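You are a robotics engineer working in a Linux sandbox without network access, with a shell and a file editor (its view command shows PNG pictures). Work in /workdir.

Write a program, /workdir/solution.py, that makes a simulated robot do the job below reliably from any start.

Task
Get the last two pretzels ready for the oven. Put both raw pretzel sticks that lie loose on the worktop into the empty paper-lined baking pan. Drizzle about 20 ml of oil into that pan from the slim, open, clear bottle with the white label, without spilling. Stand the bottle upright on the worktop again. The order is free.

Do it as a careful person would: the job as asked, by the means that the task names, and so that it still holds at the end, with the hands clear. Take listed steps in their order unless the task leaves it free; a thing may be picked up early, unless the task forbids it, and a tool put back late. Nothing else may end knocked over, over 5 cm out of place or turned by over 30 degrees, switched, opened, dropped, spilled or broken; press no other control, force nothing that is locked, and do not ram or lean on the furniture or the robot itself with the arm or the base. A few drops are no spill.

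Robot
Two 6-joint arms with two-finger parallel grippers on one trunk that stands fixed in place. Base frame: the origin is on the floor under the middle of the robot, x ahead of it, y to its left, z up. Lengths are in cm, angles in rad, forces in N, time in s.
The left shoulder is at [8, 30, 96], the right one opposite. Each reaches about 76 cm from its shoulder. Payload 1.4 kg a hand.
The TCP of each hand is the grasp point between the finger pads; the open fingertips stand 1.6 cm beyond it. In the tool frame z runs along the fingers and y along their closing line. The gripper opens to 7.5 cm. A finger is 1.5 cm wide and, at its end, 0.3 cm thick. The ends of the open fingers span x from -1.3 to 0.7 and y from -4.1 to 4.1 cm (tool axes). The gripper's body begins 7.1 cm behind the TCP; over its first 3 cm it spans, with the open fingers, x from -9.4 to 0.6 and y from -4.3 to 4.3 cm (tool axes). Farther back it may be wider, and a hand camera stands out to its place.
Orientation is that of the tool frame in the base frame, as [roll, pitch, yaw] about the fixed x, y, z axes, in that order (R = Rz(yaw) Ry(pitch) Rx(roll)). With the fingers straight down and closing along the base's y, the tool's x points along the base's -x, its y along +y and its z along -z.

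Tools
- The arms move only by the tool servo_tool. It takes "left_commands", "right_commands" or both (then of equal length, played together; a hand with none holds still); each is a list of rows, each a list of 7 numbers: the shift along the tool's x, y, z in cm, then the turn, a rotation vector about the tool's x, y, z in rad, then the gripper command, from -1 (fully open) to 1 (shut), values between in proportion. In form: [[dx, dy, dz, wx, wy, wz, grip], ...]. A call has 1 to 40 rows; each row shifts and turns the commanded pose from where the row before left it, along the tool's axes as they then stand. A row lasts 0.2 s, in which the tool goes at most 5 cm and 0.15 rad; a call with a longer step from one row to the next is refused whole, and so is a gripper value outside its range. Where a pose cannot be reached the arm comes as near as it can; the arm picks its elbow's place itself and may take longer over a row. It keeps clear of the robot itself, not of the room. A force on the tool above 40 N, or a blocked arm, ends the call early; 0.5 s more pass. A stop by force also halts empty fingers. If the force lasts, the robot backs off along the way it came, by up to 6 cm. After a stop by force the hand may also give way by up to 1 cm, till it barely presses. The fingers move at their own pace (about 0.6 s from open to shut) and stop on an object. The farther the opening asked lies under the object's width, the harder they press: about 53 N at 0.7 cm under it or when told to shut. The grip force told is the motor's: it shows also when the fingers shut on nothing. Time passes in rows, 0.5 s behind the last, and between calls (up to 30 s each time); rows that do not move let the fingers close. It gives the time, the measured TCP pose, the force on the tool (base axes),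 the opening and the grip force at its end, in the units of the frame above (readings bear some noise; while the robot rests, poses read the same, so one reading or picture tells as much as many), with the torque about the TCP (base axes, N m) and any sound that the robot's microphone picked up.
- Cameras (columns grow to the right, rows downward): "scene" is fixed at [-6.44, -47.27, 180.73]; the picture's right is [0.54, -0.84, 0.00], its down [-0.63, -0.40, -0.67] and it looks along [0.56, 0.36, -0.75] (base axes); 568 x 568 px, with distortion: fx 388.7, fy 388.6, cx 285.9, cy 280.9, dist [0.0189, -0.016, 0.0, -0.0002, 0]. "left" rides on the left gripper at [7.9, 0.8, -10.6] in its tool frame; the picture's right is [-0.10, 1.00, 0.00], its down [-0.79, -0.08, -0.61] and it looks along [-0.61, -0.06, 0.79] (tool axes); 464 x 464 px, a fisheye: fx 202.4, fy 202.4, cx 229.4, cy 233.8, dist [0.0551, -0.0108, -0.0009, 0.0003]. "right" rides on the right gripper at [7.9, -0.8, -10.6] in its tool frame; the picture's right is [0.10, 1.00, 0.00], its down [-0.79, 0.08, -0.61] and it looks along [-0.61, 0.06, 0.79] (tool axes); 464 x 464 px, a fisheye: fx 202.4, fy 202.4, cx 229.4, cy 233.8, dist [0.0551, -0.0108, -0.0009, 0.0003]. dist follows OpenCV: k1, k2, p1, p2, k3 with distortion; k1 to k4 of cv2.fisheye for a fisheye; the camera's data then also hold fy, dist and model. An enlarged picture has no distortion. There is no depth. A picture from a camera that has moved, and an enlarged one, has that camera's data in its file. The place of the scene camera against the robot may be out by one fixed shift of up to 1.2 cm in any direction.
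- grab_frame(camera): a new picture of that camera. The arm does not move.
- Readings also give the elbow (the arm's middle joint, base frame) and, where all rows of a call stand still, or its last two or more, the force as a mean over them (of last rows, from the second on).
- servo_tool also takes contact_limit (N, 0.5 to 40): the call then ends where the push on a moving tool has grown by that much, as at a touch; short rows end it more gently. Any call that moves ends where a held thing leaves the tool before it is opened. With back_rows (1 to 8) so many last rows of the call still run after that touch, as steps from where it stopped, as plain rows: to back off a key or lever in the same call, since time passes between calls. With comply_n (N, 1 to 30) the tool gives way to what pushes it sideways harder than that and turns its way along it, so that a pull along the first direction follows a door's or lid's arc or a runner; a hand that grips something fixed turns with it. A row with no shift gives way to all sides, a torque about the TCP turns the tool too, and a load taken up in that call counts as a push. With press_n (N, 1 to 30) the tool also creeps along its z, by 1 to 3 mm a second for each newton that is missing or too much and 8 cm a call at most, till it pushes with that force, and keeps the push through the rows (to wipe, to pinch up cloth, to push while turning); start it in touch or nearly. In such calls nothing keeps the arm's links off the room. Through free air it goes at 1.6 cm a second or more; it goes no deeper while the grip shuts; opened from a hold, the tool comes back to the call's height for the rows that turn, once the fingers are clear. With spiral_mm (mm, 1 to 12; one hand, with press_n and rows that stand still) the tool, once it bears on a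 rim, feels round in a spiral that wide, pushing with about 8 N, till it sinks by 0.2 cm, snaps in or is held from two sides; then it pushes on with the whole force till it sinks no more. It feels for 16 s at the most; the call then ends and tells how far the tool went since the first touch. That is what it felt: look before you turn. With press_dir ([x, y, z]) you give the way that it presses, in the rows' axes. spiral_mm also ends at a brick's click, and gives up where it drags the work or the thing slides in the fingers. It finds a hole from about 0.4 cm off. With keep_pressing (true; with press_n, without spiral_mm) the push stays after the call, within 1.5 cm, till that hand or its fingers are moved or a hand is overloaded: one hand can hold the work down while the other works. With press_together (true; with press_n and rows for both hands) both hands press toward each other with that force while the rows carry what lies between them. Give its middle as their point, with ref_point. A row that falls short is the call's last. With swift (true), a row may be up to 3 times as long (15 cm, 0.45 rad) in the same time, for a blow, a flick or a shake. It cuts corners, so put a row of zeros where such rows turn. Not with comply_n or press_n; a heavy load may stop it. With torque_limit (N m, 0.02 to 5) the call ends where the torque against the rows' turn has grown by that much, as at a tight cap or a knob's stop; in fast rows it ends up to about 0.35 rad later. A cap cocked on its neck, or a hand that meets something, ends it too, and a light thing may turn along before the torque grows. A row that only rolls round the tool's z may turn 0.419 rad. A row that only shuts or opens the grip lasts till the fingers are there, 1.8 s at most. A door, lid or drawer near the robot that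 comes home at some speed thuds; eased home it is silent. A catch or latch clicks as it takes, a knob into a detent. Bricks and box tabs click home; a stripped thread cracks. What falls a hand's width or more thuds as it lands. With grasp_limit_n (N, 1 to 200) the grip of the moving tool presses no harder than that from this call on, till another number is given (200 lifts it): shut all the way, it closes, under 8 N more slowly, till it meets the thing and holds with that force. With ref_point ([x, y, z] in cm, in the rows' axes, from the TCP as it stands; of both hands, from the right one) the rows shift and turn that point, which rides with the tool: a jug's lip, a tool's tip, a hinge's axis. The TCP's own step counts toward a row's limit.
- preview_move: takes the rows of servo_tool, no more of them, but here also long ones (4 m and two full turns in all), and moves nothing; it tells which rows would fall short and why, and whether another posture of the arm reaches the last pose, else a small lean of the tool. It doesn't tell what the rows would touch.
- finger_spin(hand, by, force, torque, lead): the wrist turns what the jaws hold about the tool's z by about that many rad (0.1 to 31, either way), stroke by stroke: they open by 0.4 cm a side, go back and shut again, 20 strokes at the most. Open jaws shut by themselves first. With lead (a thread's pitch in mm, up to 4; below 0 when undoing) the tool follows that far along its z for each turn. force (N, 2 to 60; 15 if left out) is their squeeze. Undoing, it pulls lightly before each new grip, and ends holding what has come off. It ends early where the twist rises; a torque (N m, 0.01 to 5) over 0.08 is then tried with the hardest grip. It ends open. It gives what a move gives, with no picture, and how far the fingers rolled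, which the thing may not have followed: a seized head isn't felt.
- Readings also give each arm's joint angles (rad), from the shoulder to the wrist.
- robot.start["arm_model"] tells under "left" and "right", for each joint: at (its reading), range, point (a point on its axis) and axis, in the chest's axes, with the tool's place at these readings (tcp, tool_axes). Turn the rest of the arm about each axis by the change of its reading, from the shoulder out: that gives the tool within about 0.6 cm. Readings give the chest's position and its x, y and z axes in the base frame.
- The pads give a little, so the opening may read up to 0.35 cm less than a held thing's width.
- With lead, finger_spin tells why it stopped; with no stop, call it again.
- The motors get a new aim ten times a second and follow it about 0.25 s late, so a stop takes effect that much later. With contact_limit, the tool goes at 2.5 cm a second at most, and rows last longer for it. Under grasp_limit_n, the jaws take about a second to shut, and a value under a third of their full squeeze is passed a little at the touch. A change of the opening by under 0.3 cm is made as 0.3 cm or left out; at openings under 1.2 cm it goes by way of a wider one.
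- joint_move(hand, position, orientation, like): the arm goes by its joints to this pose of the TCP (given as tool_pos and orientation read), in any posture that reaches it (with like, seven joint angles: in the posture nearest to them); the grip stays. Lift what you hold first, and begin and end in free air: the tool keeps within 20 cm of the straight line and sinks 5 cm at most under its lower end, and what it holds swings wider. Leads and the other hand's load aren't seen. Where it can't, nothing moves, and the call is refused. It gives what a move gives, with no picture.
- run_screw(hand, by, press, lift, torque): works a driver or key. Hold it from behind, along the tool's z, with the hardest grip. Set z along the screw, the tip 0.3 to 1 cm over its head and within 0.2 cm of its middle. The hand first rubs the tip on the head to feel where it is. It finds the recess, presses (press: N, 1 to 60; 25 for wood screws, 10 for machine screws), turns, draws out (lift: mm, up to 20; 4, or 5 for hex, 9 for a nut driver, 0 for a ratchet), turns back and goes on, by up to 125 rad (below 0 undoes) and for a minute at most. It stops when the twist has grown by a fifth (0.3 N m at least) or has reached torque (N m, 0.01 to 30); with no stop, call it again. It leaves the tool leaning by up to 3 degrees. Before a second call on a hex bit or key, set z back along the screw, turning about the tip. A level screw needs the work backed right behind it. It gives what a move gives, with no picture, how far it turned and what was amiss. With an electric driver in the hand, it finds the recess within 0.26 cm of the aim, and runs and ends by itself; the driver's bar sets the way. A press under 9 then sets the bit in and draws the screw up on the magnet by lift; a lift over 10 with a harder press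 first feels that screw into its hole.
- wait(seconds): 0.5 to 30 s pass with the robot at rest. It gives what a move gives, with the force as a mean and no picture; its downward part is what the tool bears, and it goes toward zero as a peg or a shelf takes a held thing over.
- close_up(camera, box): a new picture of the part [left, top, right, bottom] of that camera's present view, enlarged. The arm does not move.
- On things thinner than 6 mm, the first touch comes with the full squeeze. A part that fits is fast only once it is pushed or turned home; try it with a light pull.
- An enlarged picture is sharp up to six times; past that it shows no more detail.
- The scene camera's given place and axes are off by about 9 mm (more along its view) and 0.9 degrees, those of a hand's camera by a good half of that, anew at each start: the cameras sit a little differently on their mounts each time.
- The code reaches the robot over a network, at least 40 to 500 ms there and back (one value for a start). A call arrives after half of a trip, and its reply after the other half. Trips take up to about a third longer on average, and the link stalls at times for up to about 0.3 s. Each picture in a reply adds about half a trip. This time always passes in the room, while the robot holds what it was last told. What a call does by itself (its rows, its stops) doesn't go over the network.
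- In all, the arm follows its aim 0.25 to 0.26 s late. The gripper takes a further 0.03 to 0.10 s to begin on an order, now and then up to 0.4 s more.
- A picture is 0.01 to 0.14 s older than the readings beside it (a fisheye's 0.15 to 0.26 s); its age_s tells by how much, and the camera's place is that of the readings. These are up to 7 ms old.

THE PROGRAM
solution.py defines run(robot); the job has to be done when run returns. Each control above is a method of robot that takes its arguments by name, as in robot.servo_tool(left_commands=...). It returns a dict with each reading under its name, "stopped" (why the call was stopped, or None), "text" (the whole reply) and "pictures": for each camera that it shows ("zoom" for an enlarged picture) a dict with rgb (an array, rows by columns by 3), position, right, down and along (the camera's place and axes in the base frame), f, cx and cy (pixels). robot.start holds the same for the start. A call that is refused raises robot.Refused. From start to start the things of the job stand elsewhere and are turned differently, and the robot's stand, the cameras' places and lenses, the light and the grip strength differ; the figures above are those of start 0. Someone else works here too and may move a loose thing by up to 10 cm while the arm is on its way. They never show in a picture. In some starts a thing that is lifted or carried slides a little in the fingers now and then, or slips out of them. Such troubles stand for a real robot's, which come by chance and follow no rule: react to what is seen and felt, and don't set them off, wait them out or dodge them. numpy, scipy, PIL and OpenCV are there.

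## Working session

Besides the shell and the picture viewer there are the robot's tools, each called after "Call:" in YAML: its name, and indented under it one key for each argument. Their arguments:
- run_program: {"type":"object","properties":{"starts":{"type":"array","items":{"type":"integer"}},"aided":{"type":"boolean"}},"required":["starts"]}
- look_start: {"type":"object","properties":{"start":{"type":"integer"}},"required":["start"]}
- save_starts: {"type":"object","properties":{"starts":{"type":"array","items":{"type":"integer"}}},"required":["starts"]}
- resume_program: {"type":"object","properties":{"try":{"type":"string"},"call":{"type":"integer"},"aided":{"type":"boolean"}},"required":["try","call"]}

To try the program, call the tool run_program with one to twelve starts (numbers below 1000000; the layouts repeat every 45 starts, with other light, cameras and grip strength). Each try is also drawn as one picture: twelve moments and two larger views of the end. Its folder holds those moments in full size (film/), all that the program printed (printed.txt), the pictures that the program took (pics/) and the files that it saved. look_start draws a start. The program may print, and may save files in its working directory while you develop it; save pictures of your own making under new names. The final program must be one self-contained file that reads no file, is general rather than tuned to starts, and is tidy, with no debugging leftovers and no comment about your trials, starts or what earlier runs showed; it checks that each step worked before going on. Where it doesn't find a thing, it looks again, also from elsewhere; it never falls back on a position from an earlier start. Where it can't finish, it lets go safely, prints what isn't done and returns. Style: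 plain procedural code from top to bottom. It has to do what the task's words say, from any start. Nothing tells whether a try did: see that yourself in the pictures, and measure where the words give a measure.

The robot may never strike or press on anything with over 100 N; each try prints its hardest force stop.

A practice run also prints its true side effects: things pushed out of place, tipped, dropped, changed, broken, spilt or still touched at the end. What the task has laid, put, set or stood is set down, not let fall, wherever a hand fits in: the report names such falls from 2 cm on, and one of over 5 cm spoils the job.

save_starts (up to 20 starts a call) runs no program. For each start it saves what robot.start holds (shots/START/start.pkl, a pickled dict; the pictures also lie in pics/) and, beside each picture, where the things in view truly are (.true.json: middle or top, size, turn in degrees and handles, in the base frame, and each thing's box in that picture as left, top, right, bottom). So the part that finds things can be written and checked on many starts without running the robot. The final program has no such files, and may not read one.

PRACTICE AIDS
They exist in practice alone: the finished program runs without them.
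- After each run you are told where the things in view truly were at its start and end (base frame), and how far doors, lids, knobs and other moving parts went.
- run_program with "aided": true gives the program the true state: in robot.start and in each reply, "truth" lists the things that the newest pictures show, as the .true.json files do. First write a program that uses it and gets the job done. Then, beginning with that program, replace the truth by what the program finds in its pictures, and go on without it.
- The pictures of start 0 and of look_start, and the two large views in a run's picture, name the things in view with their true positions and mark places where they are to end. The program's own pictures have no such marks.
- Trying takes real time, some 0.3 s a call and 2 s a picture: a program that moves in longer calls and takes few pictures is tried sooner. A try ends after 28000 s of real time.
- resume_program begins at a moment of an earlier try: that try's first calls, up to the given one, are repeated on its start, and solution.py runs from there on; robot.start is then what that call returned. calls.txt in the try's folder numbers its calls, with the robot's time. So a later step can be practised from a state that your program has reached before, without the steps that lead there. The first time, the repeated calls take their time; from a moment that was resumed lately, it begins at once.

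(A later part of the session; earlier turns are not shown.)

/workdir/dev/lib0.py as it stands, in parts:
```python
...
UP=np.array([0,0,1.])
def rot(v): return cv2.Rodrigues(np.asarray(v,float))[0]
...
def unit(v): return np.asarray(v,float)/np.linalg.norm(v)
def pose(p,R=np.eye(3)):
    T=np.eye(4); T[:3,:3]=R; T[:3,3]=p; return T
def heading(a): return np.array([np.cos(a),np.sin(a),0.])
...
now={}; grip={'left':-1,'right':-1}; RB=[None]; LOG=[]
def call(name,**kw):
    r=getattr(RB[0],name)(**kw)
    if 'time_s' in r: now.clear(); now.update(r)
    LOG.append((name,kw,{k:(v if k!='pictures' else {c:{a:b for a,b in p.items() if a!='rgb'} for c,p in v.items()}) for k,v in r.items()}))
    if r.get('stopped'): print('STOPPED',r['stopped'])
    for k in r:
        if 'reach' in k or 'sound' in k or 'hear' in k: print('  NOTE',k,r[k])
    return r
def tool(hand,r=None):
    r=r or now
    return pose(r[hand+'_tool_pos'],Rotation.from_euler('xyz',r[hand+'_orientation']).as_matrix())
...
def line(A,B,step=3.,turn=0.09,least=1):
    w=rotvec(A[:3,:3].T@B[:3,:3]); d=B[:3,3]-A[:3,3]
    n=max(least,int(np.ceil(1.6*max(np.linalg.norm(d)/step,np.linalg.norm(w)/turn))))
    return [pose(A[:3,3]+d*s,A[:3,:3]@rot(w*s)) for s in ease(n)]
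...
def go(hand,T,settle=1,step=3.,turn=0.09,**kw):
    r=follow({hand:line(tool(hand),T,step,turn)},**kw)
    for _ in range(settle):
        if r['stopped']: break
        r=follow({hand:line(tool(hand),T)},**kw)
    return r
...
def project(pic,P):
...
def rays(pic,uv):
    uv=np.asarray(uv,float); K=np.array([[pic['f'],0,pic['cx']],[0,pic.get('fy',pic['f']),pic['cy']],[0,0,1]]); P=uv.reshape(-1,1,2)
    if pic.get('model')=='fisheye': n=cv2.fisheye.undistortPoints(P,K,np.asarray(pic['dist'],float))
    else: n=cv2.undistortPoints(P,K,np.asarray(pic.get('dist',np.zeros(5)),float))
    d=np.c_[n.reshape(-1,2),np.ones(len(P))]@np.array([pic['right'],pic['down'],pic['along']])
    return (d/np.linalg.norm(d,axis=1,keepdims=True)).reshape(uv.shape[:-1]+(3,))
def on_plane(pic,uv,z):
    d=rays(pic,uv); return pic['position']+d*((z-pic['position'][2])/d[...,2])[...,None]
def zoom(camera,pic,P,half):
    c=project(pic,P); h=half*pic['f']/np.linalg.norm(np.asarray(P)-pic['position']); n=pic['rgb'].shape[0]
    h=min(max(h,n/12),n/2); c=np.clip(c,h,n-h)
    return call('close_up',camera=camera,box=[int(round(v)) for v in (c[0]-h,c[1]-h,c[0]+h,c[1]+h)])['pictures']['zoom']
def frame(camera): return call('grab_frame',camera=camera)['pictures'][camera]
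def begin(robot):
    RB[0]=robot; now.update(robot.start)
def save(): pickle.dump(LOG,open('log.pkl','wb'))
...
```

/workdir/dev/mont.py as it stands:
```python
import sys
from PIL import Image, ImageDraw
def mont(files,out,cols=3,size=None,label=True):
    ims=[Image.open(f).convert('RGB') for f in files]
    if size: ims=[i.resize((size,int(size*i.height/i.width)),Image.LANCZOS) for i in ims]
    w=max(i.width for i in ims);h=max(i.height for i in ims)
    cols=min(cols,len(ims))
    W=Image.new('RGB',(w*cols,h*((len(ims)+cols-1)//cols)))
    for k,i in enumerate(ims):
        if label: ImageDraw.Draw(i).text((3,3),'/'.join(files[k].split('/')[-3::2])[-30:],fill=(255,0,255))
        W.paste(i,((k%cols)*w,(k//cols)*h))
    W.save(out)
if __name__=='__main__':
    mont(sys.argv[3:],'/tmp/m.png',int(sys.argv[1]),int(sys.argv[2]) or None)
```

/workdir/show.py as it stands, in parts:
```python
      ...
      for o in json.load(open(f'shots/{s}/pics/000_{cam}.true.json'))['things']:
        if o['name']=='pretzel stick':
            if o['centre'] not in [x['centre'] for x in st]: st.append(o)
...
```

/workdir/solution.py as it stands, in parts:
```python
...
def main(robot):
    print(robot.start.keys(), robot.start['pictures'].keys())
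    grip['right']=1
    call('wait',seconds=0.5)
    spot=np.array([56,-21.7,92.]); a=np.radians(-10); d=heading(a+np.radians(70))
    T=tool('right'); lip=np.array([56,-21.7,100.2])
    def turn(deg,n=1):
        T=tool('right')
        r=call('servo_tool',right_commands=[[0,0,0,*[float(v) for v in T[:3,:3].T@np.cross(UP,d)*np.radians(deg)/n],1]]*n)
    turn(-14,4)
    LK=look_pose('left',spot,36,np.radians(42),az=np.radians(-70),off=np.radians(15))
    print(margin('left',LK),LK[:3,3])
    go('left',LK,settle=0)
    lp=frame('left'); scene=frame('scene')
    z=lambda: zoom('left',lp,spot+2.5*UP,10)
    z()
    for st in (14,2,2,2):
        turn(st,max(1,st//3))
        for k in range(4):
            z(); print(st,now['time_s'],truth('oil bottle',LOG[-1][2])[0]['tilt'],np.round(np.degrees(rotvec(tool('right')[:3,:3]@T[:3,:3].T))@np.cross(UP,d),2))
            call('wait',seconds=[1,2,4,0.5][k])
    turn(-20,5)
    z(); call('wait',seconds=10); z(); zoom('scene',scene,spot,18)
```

View /tmp/m.png

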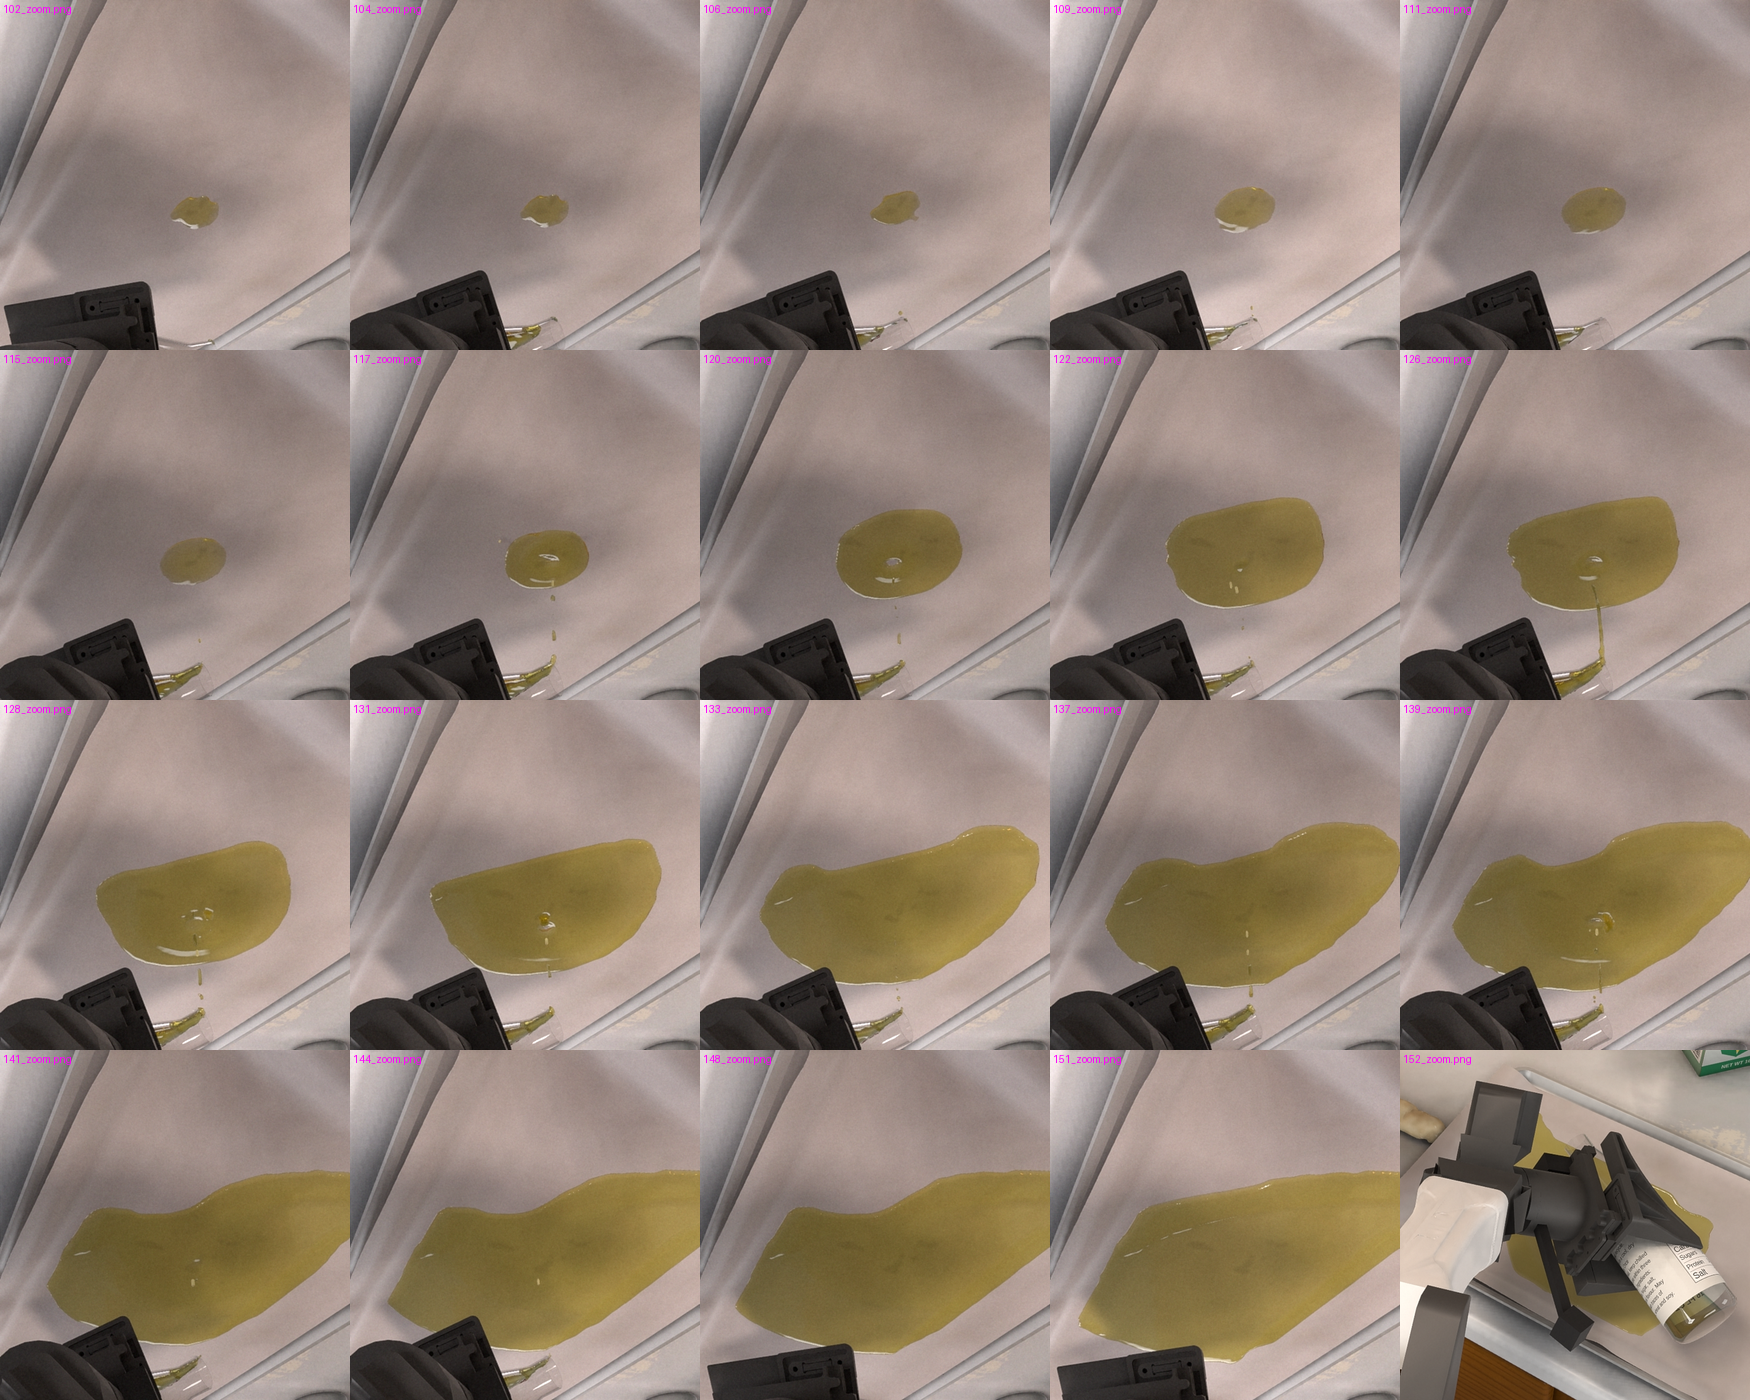

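```bash
cd /workdir/runs/006_start0; ls -la --time-style=full-iso . pics | cut -c25-120 | head -30; cat pics/141_zoom.json; echo; cd /workdir; python3 dev/mont.py 2 0 runs/006_start0/pics/{126,133}_zoom.png runs/005_start0/pics/{095,062}_zoom.png
```

```text
    4096 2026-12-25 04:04:38.344594228 +0000 .
    4096 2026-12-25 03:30:03.160594228 +0000 ..
    2551 1970-01-01 00:00:00.000000000 +0000 calls.txt
    4096 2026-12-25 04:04:38.316594228 +0000 film
 1195880 1970-01-01 00:00:00.000000000 +0000 film.png
  189042 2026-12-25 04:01:11.048594228 +0000 log.pkl
    4096 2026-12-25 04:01:11.032339343 +0000 pics
     926 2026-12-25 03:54:42.008594228 +0000 printed.txt
    7418 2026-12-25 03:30:03.168123260 +0000 solution.py



   4096 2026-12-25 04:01:11.032339343 +0000 .
   4096 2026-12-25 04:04:38.344594228 +0000 ..
    271 1970-01-01 00:00:00.000000000 +0000 100_left.json
 330864 1970-01-01 00:00:00.000000000 +0000 100_left.png
    270 1970-01-01 00:00:00.000000000 +0000 101_scene.json
 453732 1970-01-01 00:00:00.000000000 +0000 101_scene.png
    194 1970-01-01 00:00:00.000000000 +0000 102_zoom.json
 301194 1970-01-01 00:00:00.000000000 +0000 102_zoom.png
    195 1970-01-01 00:00:00.000000000 +0000 104_zoom.json
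 303204 1970-01-01 00:00:00.000000000 +0000 104_zoom.png
    196 1970-01-01 00:00:00.000000000 +0000 106_zoom.json
 303199 1970-01-01 00:00:00.000000000 +0000 106_zoom.png
    196 1970-01-01 00:00:00.000000000 +0000 109_zoom.json
 304943 1970-01-01 00:00:00.000000000 +0000 109_zoom.png
    195 1970-01-01 00:00:00.000000000 +0000 111_zoom.json
 302770 1970-01-01 00:00:00.000000000 +0000 111_zoom.png
{"position": [35.32, 3.87, 116.35], "right": [0.8075, 0.5822, 0.0955], "down": [-0.0621, -0.0769, 0.9951], "along": [0.5866, -0.8094, -0.0259], "f": 637.9, "cx": 235.7, "cy": 667.1, "age_s": 0.172}
```

View /tmp/m.png

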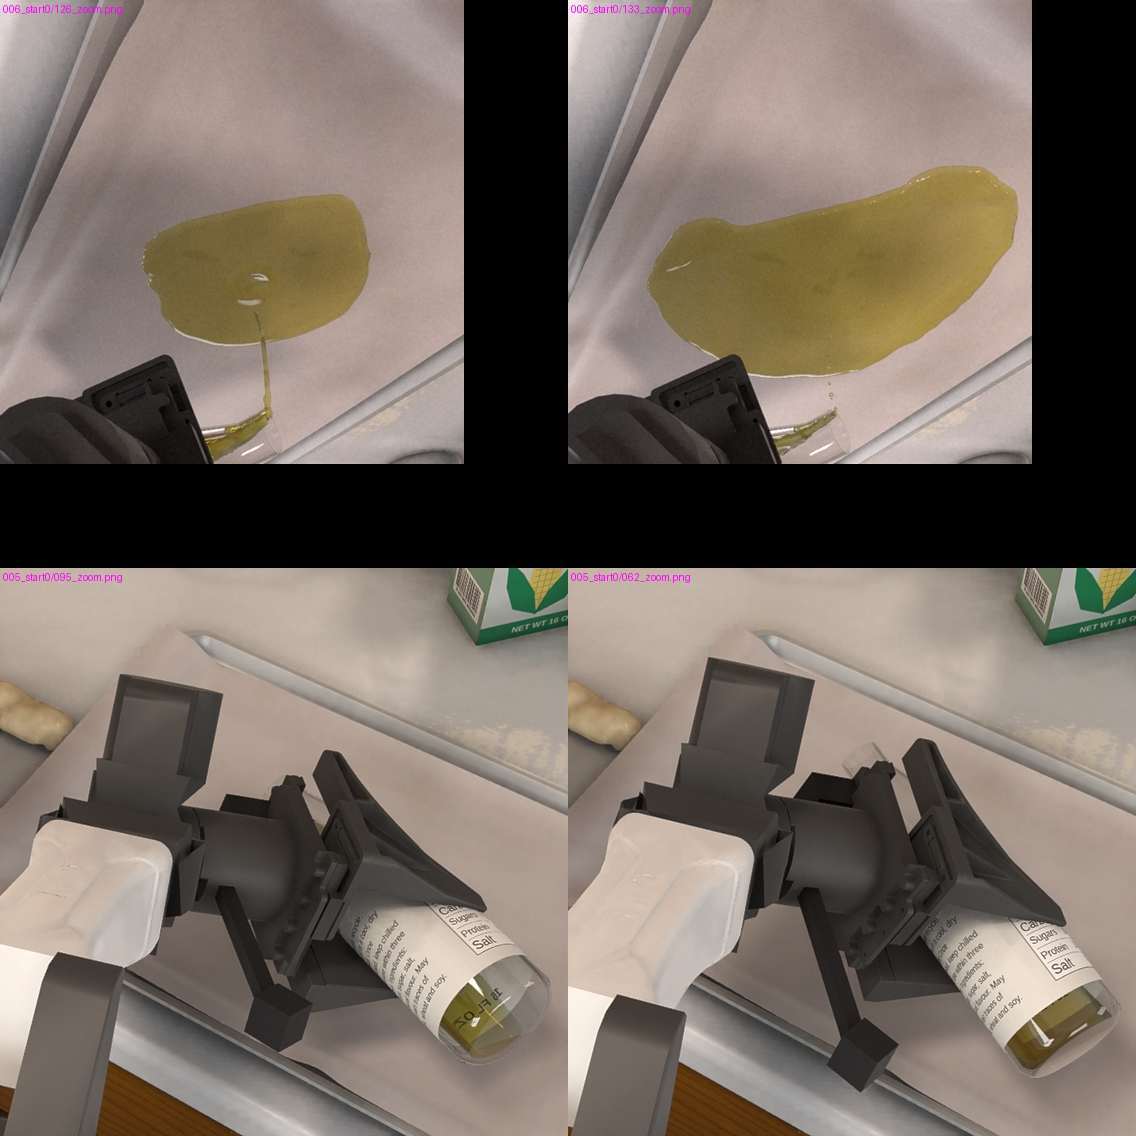

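```bash
cd /workdir; cat > dev/util.py <<'E'
import json,numpy as np,cv2,pickle,glob,os
from PIL import Image
def load(path):
    d=json.load(open(path[:-4]+'.json'))
    for k in('position','right','down','along','dist'):
        if k in d: d[k]=np.array(d[k],float)
    d['rgb']=np.array(Image.open(path).convert('RGB')); d['name']=path
    return d
def put(ims,cols=3,out='/tmp/m.png',size=None):
    if size: ims=[cv2.resize(i,(size,int(round(size*i.shape[0]/i.shape[1]))),interpolation=cv2.INTER_AREA if size<i.shape[1] else cv2.INTER_CUBIC) for i in ims]
    ims=[np.dstack([i]*3) if i.ndim==2 else i for i in ims]
    h=max(i.shape[0] for i in ims);w=max(i.shape[1] for i in ims);cols=min(cols,len(ims))
    W=np.zeros((h*((len(ims)+cols-1)//cols),w*cols,3),np.uint8)
    for k,i in enumerate(ims): W[(k//cols)*h:(k//cols)*h+i.shape[0],(k%cols)*w:(k%cols)*w+i.shape[1]]=i
    Image.fromarray(W).save(out)
def things(s):
    T={};st=[]
    for cam in('scene','left','right'):
      for o in json.load(open(f'/workdir/shots/{s}/pics/000_{cam}.true.json'))['things']:
        if o['name']=='pretzel stick':
            if o['centre'] not in [x['centre'] for x in st]: st.append(o)
        else: T[o['name']]=o
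    T['sticks']=st
    return T
def poly(im,uv,col=(255,0,255),closed=False,k=1,th=1):
    cv2.polylines(im,[np.round(((np.asarray(uv)+.5)*k-.5)*8).astype(np.int32)],closed,col,th,cv2.LINE_AA,3)
E
cat > dev/t2.py <<'E'
import sys; sys.path.insert(0,'dev')
from lib0 import *; from util import *
ims=[]
b=np.array([56.6,-57,91.8])
for f in ['runs/005_start0/pics/005_zoom.png','runs/005_start0/pics/011_zoom.png','runs/004_start0/pics/001_zoom.png']:
    p=load(f)
    # rectify onto the vertical plane through the axis
    v=unit((b-p['position'])*[1,1,0]); n=np.cross(v,UP)
    u,h=np.meshgrid(np.arange(-7,7,.025),np.arange(24,-4,-.025))
    uv=project(p,b+u[...,None]*n+h[...,None]*UP).astype(np.float32)
    im=cv2.remap(p['rgb'],uv[...,0],uv[...,1],cv2.INTER_CUBIC)
    for z in range(0,23,2):
        y=int((24-z)*40); cv2.line(im,(0,y),(30,y),(255,0,255)); cv2.putText(im,str(z),(32,y+4),0,.5,(255,0,255))
    for x in range(-6,7):
        cv2.line(im,((x+7)*40,1090),((x+7)*40,1120),(255,0,255))
    cv2.line(im,(280,0),(280,1120),(0,255,0))
    ims.append(im); print(p['position'])
put(ims)
E
python3 dev/t2.py
```

```text
[ 26.94 -42.05 108.29]
[ 35.29 -46.54  96.04]
[ -6.44 -47.27 180.73]
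```

View /tmp/m.png

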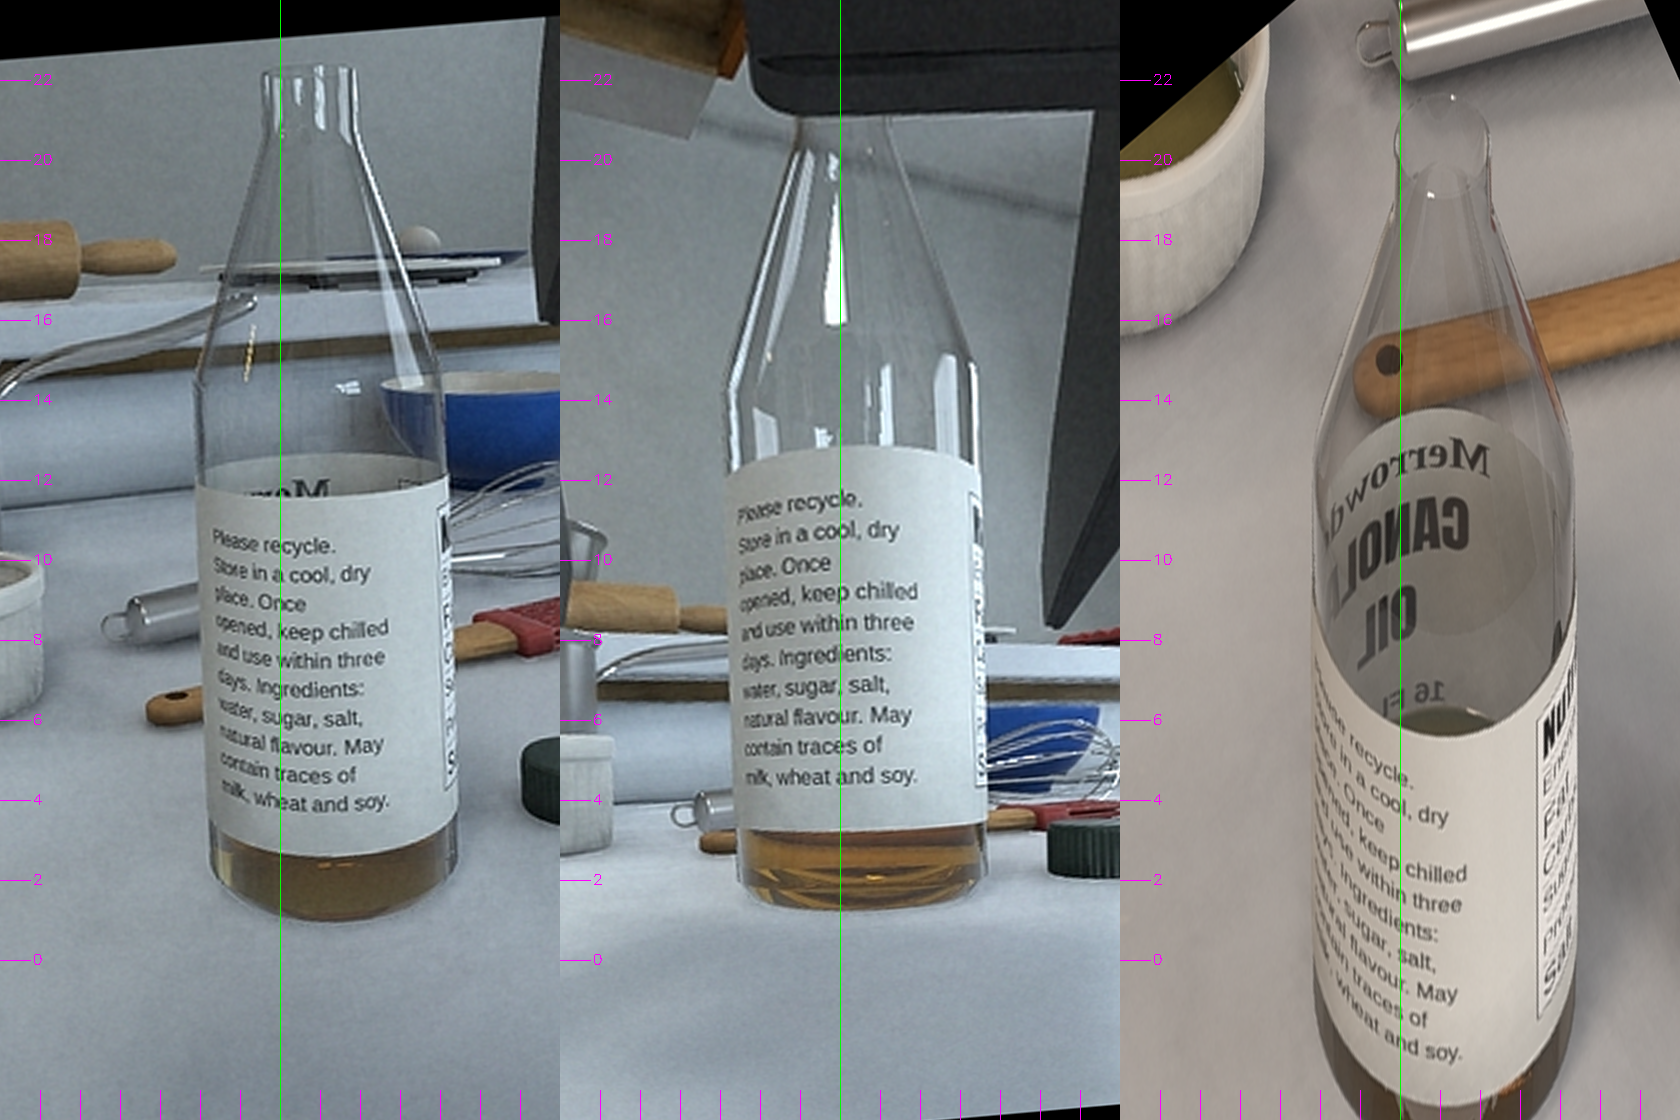

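```bash
cd /workdir; cat > dev/t3.py <<'E'
import sys; sys.path.insert(0,'dev')
from lib0 import *; from util import *
L=pickle.load(open('runs/006_start0/log.pkl','rb'))
ts=[];t=0
for n,kw,r in L:
    t=r.get('time_s',t)
    if n=='close_up': ts.append(t)
fs=sorted(glob.glob('runs/006_start0/pics/*zoom.png'))[:-1]
def lin(a): a=a/255.; return np.where(a<.04045,a/12.92,((a+.055)/1.055)**2.4)
ims=[]
for f,t in zip(fs,ts):
    p=load(f); im=cv2.GaussianBlur(lin(p['rgb'].astype(np.float32)).astype(np.float32),(0,0),1.2)
    c=np.log(im[...,1]+1e-3)-np.log(im[...,2]+1e-3); bg=np.median(c[:100,150:300]); c-=bg
    m=(c>0.2).astype(np.uint8); m=cv2.morphologyEx(m,cv2.MORPH_OPEN,np.ones((7,7)))
    n,lab,st,ce=cv2.connectedComponentsWithStats(m); k=lab[275,262]; m=lab==k
    v,u=np.nonzero(m); d=rays(p,np.c_[u,v].astype(float)); h=p['position'][2]-92.2
    cosa=d@p['along']; dA=cosa**3/p['f']**2*h*h/np.abs(d[:,2])**3
    P=on_plane(p,np.c_[u,v].astype(float),92.2)
    print(f[-12:],t,'area %.1f'%dA.sum(),'mean od %.2f'%np.average(c[m],weights=dA),'int %.1f'%(c[m]*dA).sum(),np.average(P,axis=0,weights=dA).round(1))
    ims.append(cv2.applyColorMap(np.clip(c*180,0,255).astype(np.uint8),cv2.COLORMAP_TURBO)[...,::-1])
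put([ims[i] for i in (4,7,8,10,12,14,17,18)],4,size=400)
E
python3 dev/t3.py
```

```text
102_zoom.png 71.6 area 11.0 mean od 0.71 int 7.8 [ 60.8 -25.   92.2]
104_zoom.png 73.8 area 11.0 mean od 0.71 int 7.8 [ 60.9 -25.1  92.2]
106_zoom.png 75.6 area 12.2 mean od 0.72 int 8.8 [ 60.7 -25.   92.2]
109_zoom.png 78.5 area 19.6 mean od 0.67 int 13.2 [ 60.7 -24.9  92.2]
111_zoom.png 83.3 area 23.2 mean od 0.64 int 14.9 [ 60.6 -25.2  92.2]
115_zoom.png 85.6 area 24.3 mean od 0.64 int 15.5 [ 60.6 -25.2  92.2]
117_zoom.png 87.4 area 41.1 mean od 1.01 int 41.5 [ 60.8 -25.   92.2]
120_zoom.png 90.3 area 90.2 mean od 0.99 int 89.1 [ 60.8 -24.7  92.2]
122_zoom.png 95.2 area 138.1 mean od 0.98 int 136.0 [ 60.8 -24.9  92.2]
126_zoom.png 97.5 area 152.8 mean od 0.99 int 151.4 [ 60.8 -25.1  92.2]
128_zoom.png 99.4 area 185.5 mean od 1.11 int 206.6 [ 61.2 -25.3  92.2]
131_zoom.png 102.2 area 238.7 mean od 1.15 int 275.5 [ 61.6 -25.7  92.2]
133_zoom.png 107.1 area 315.8 mean od 1.11 int 350.8 [ 61.7 -26.1  92.2]
137_zoom.png 109.4 area 342.4 mean od 1.09 int 372.0 [ 61.7 -26.1  92.2]
139_zoom.png 111.3 area 362.5 mean od 1.12 int 407.4 [ 61.8 -26.3  92.2]
141_zoom.png 114.2 area 383.6 mean od 1.15 int 440.2 [ 61.9 -26.6  92.2]
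144_zoom.png 119.0 area 412.1 mean od 1.13 int 466.0 [ 61.9 -27.1  92.2]
148_zoom.png 122.2 area 439.1 mean od 1.11 int 485.7 [ 61.8 -27.7  92.2]
151_zoom.png 133.0 area 484.9 mean od 1.04 int 502.5 [ 61.6 -28.4  92.2]
```

View /tmp/m.png

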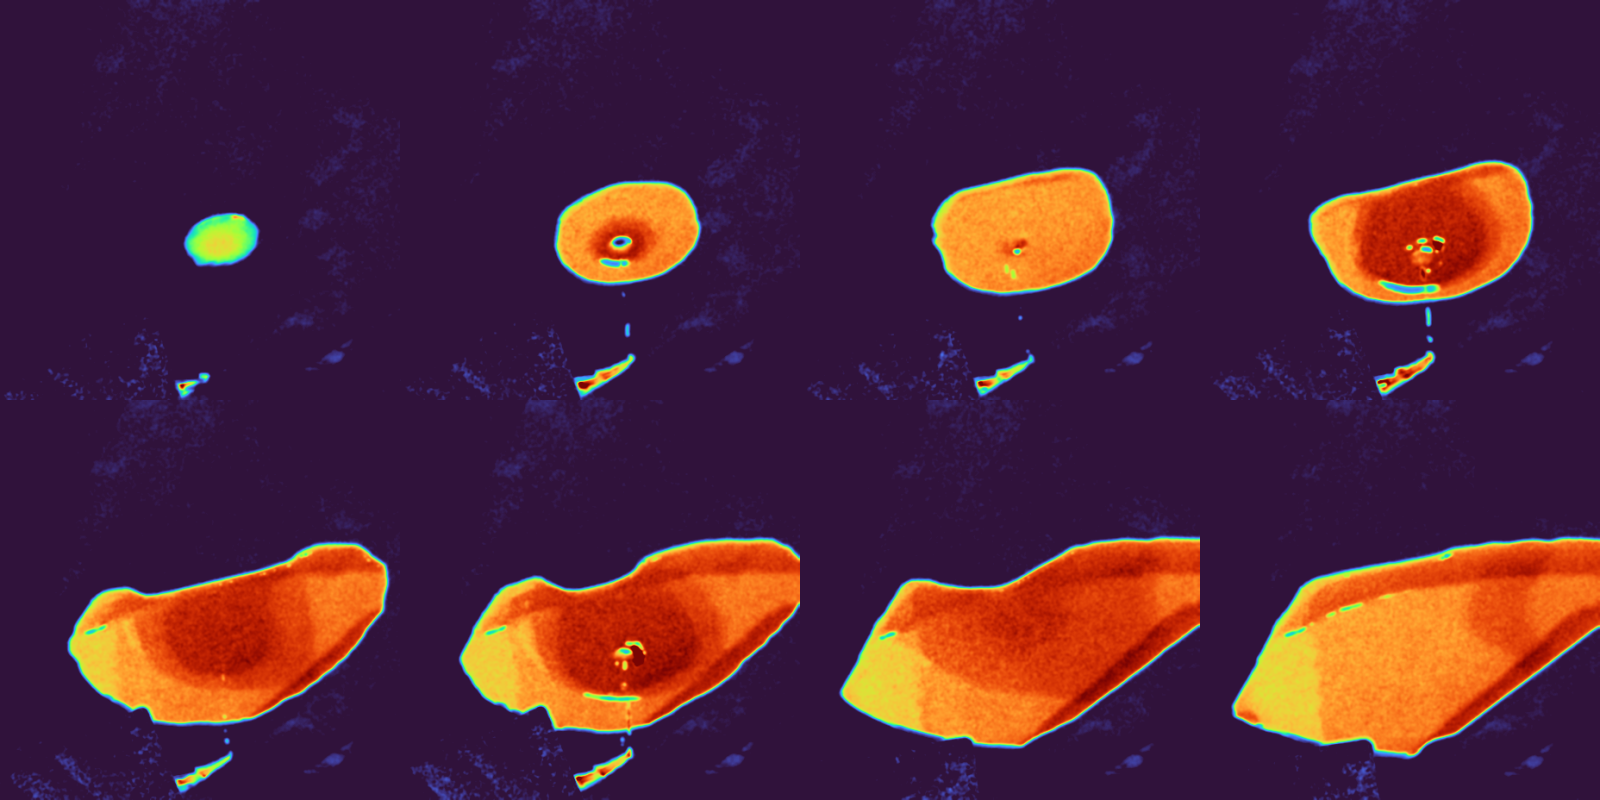

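```bash
cd /workdir; sed -n 20,34p runs/005_start0/calls.txt | tr '\n' ';'; cat > dev/t4.py <<'E'
import sys; sys.path.insert(0,'dev')
from lib0 import *; from util import *
ims=[]
for s in list(range(48))+[64]:
    p=load(f'shots/{s}/pics/000_scene.png'); b=np.array(things(s)['oil bottle']['centre']); b[2]=91.8
    v=unit(b+10*UP-p['position']); n=unit(np.cross(v,UP)); w=np.cross(n,v)
    el=np.degrees(np.arcsin(-v[2]))
    if el<52: continue
    u,h=np.meshgrid(np.arange(-6,6,.06),np.arange(10,-11,-.06))
    uv=project(p,b+10*UP+u[...,None]*n+h[...,None]*w).astype(np.float32)
    im=cv2.remap(p['rgb'],uv[...,0],uv[...,1],cv2.INTER_CUBIC); cv2.putText(im,'%d el%.0f'%(s,el),(2,14),0,.5,(255,0,255)); ims.append(im)
put(ims,9)
E
python3 dev/t4.py
cat > dev/e3.py <<'E'
def run(robot):
    begin(robot)
    try: main(robot)
    finally: save()
def main(robot):
    grip['right']=1
    call('wait',seconds=0.5)
    a=np.radians(-10); d=heading(a+np.radians(70)); T=tool('right')
    for t in (0,15,30,45,60,70,80,86):
        B=pose(T[:3,3],rot(np.cross(UP,d)*np.radians(t))@T[:3,:3])
        go('right',B,settle=0); t0=time.time()
        call('close_up',camera='right',box=[165,85,305,225]); print(t,now['time_s'],time.time()-t0)
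        if t in(30,60):
            call('wait',seconds=1); call('close_up',camera='right',box=[165,85,305,225])
E
cat dev/lib0.py dev/e3.py > solution.py
```

```text
20 20.9 s close_up;21 22.9 s servo_tool;22 23.9 s servo_tool;23 25.6 s wait;24 25.7 s grab_frame;25 30.4 s servo_tool;26 31.3 s servo_tool;27 36.8 s servo_tool;28 37.9 s servo_tool;29 38.7 s servo_tool;30 38.9 s close_up;31 39.1 s close_up;32 40.0 s servo_tool;33 40.9 s servo_tool;34 41.0 s close_up;
```

View /tmp/m.png

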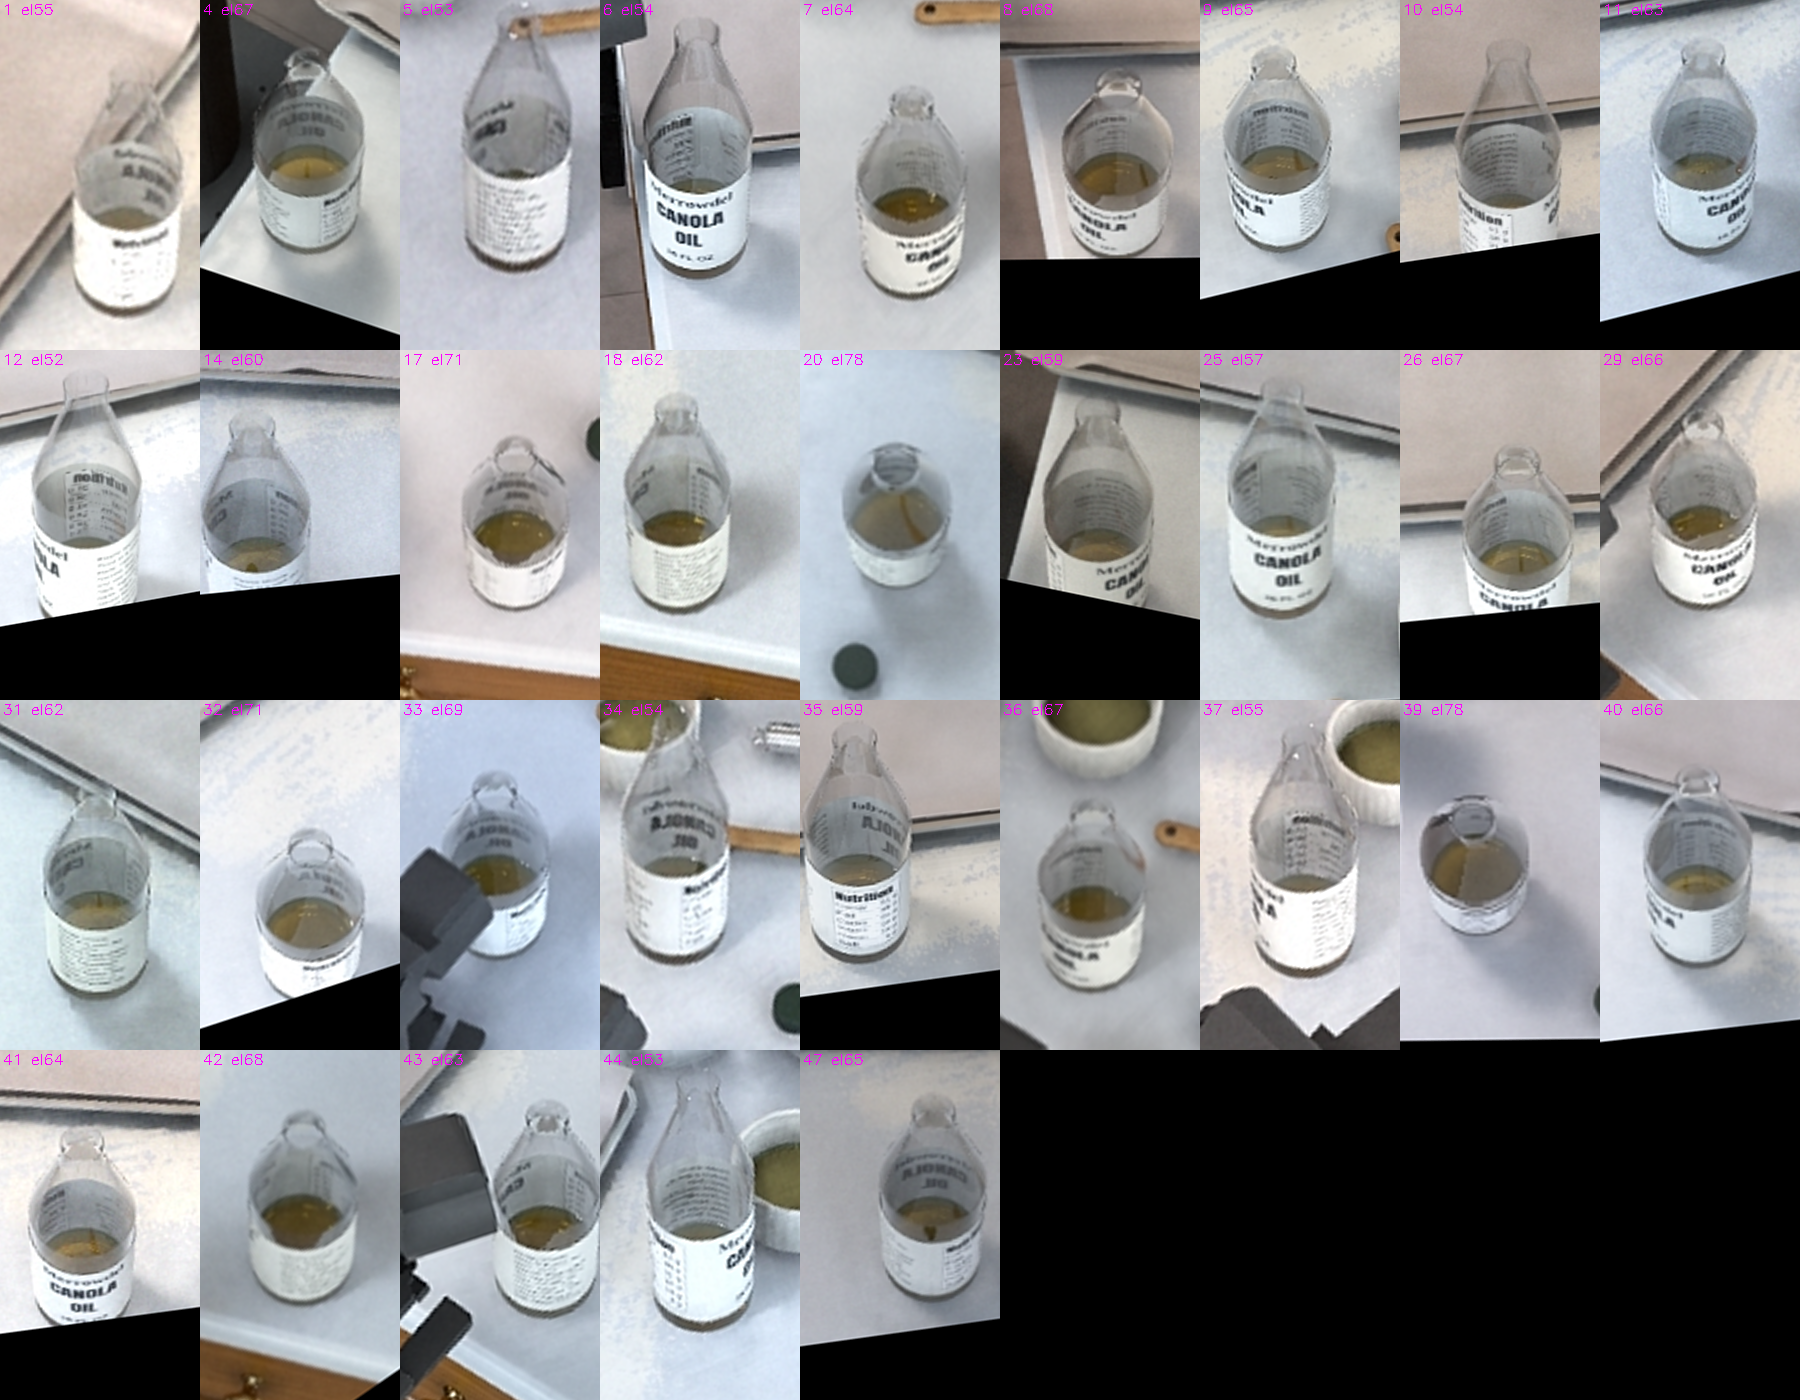

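Call:
resume_program:
  try: "runs/005_start0"
  call: 26
  aided: true

```text
start 0: the program ran to its end; ended at 50 s after 21 calls; force stops 0; side effects: oil bottle tipped; oil bottle is still touched; oil bottle does not stay where it was left; picture: runs/007_start0/film.png
truly, at the start (base frame, cm): pretzel stick middle [49.2, 5.9, 92.8]; baking pan middle [58.0, -24.7, 92.7], turned 0.0 degrees; pretzel stick middle [58.7, 3.7, 92.9]; oil bottle middle [56.6, -57.0, 102.1], turned 109.0 degrees; worktop top [74.0, -74.0, 91.8], turned -90.0 degrees; parchment sheet middle [57.4, -24.1, 92.7], its own corners [[44.1, -44.4, 94.0], [70.9, -44.1, 93.9], [70.8, -4.0, 94.0], [44.0, -4.0, 94.6]], 99% lying open; gap cover strip middle [65.1, 20.2, 91.2], turned -90.0 degrees; cutlery drawer middle [62.5, -52.2, 77.0], slid to 0.0 (shut 0.0, open 40.0); utensil drawer middle [62.4, -4.4, 77.0], slid to 0.0 (shut 0.0, open 40.0); oven door middle [39.9, 59.6, 57.2], turned to -0.0 degrees (shut 0.0, open 88.0); oil bottle cap middle [57.0, -65.0, 92.5], turned -90.0 degrees
truly, at the end (base frame, cm): pretzel stick middle [49.2, 5.9, 92.8]; baking pan middle [58.0, -24.7, 92.7], turned 0.0 degrees; pretzel stick middle [58.7, 3.7, 92.9]; oil bottle middle [51.5, -30.6, 106.5], turned 153.0 degrees; worktop top [74.0, -74.0, 91.8], turned -90.0 degrees; parchment sheet middle [57.4, -24.1, 92.7], its own corners [[44.1, -44.4, 94.0], [70.9, -44.1, 93.9], [70.8, -4.0, 94.0], [44.0, -4.0, 94.6]], 99% lying open; ramekin middle [76.0, -50.0, 94.1], turned -90.0 degrees; oil bottle cap middle [57.0, -65.0, 92.5], turned -90.0 degrees; cutlery drawer middle [62.5, -52.2, 77.0], slid to 0.0 (shut 0.0, open 40.0); measuring cup middle [89.7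, -37.0, 97.4], turned -30.0 degrees; corn starch box middle [88.5, -24.2, 100.2], turned -40.0 degrees; pastry brush middle [70.0, -67.0, 92.4], turned -86.0 degrees; gap cover strip middle [65.1, 20.2, 91.2], turned -90.0 degrees; corn starch box flap middle [90.4, -21.9, 111.2], turned to 100.0 degrees (shut 0.0, open 170.0); utensil drawer middle [62.4, -4.4, 77.0], slid to 0.0 (shut 0.0, open 40.0)
truly, parts that move: cutlery drawer slides from 0 (shut) to 400 (open) mm: 0 at the start, 0 to 0 on the way, 0 at the end; utensil drawer slides from 0 (shut) to 400 (open) mm: 0 at the start, 0 to 0 on the way, 0 at the end; oven door turns from 0 (shut) to 88 (open) degrees: -0 at the start, -0 to -0 on the way, -0 at the end; corn starch box flap turns from 0 (shut) to 170 (open) degrees: 100 at the start, 100 to 100 on the way, 100 at the end
0 33.3 2.1182405948638916
15 35.2 1.893829345703125
30 37.1 2.7005138397216797
45 40.9 1.8048431873321533
60 42.8 2.498349666595459
70 46.3 1.7180771827697754
80 48.0 2.4886977672576904
86 49.3 3.0204339027404785
```

```bash
cd /workdir/runs/007_start0/pics; ls *.png | tr '\n' ' '; python3 ../../../dev/mont.py 4 440 $(ls *zoom.png | tail -20)
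```

```text
035_zoom.png 037_zoom.png 040_zoom.png 042_zoom.png 044_zoom.png 047_zoom.png 049_zoom.png 051_zoom.png 054_zoom.png 056_zoom.png 
```

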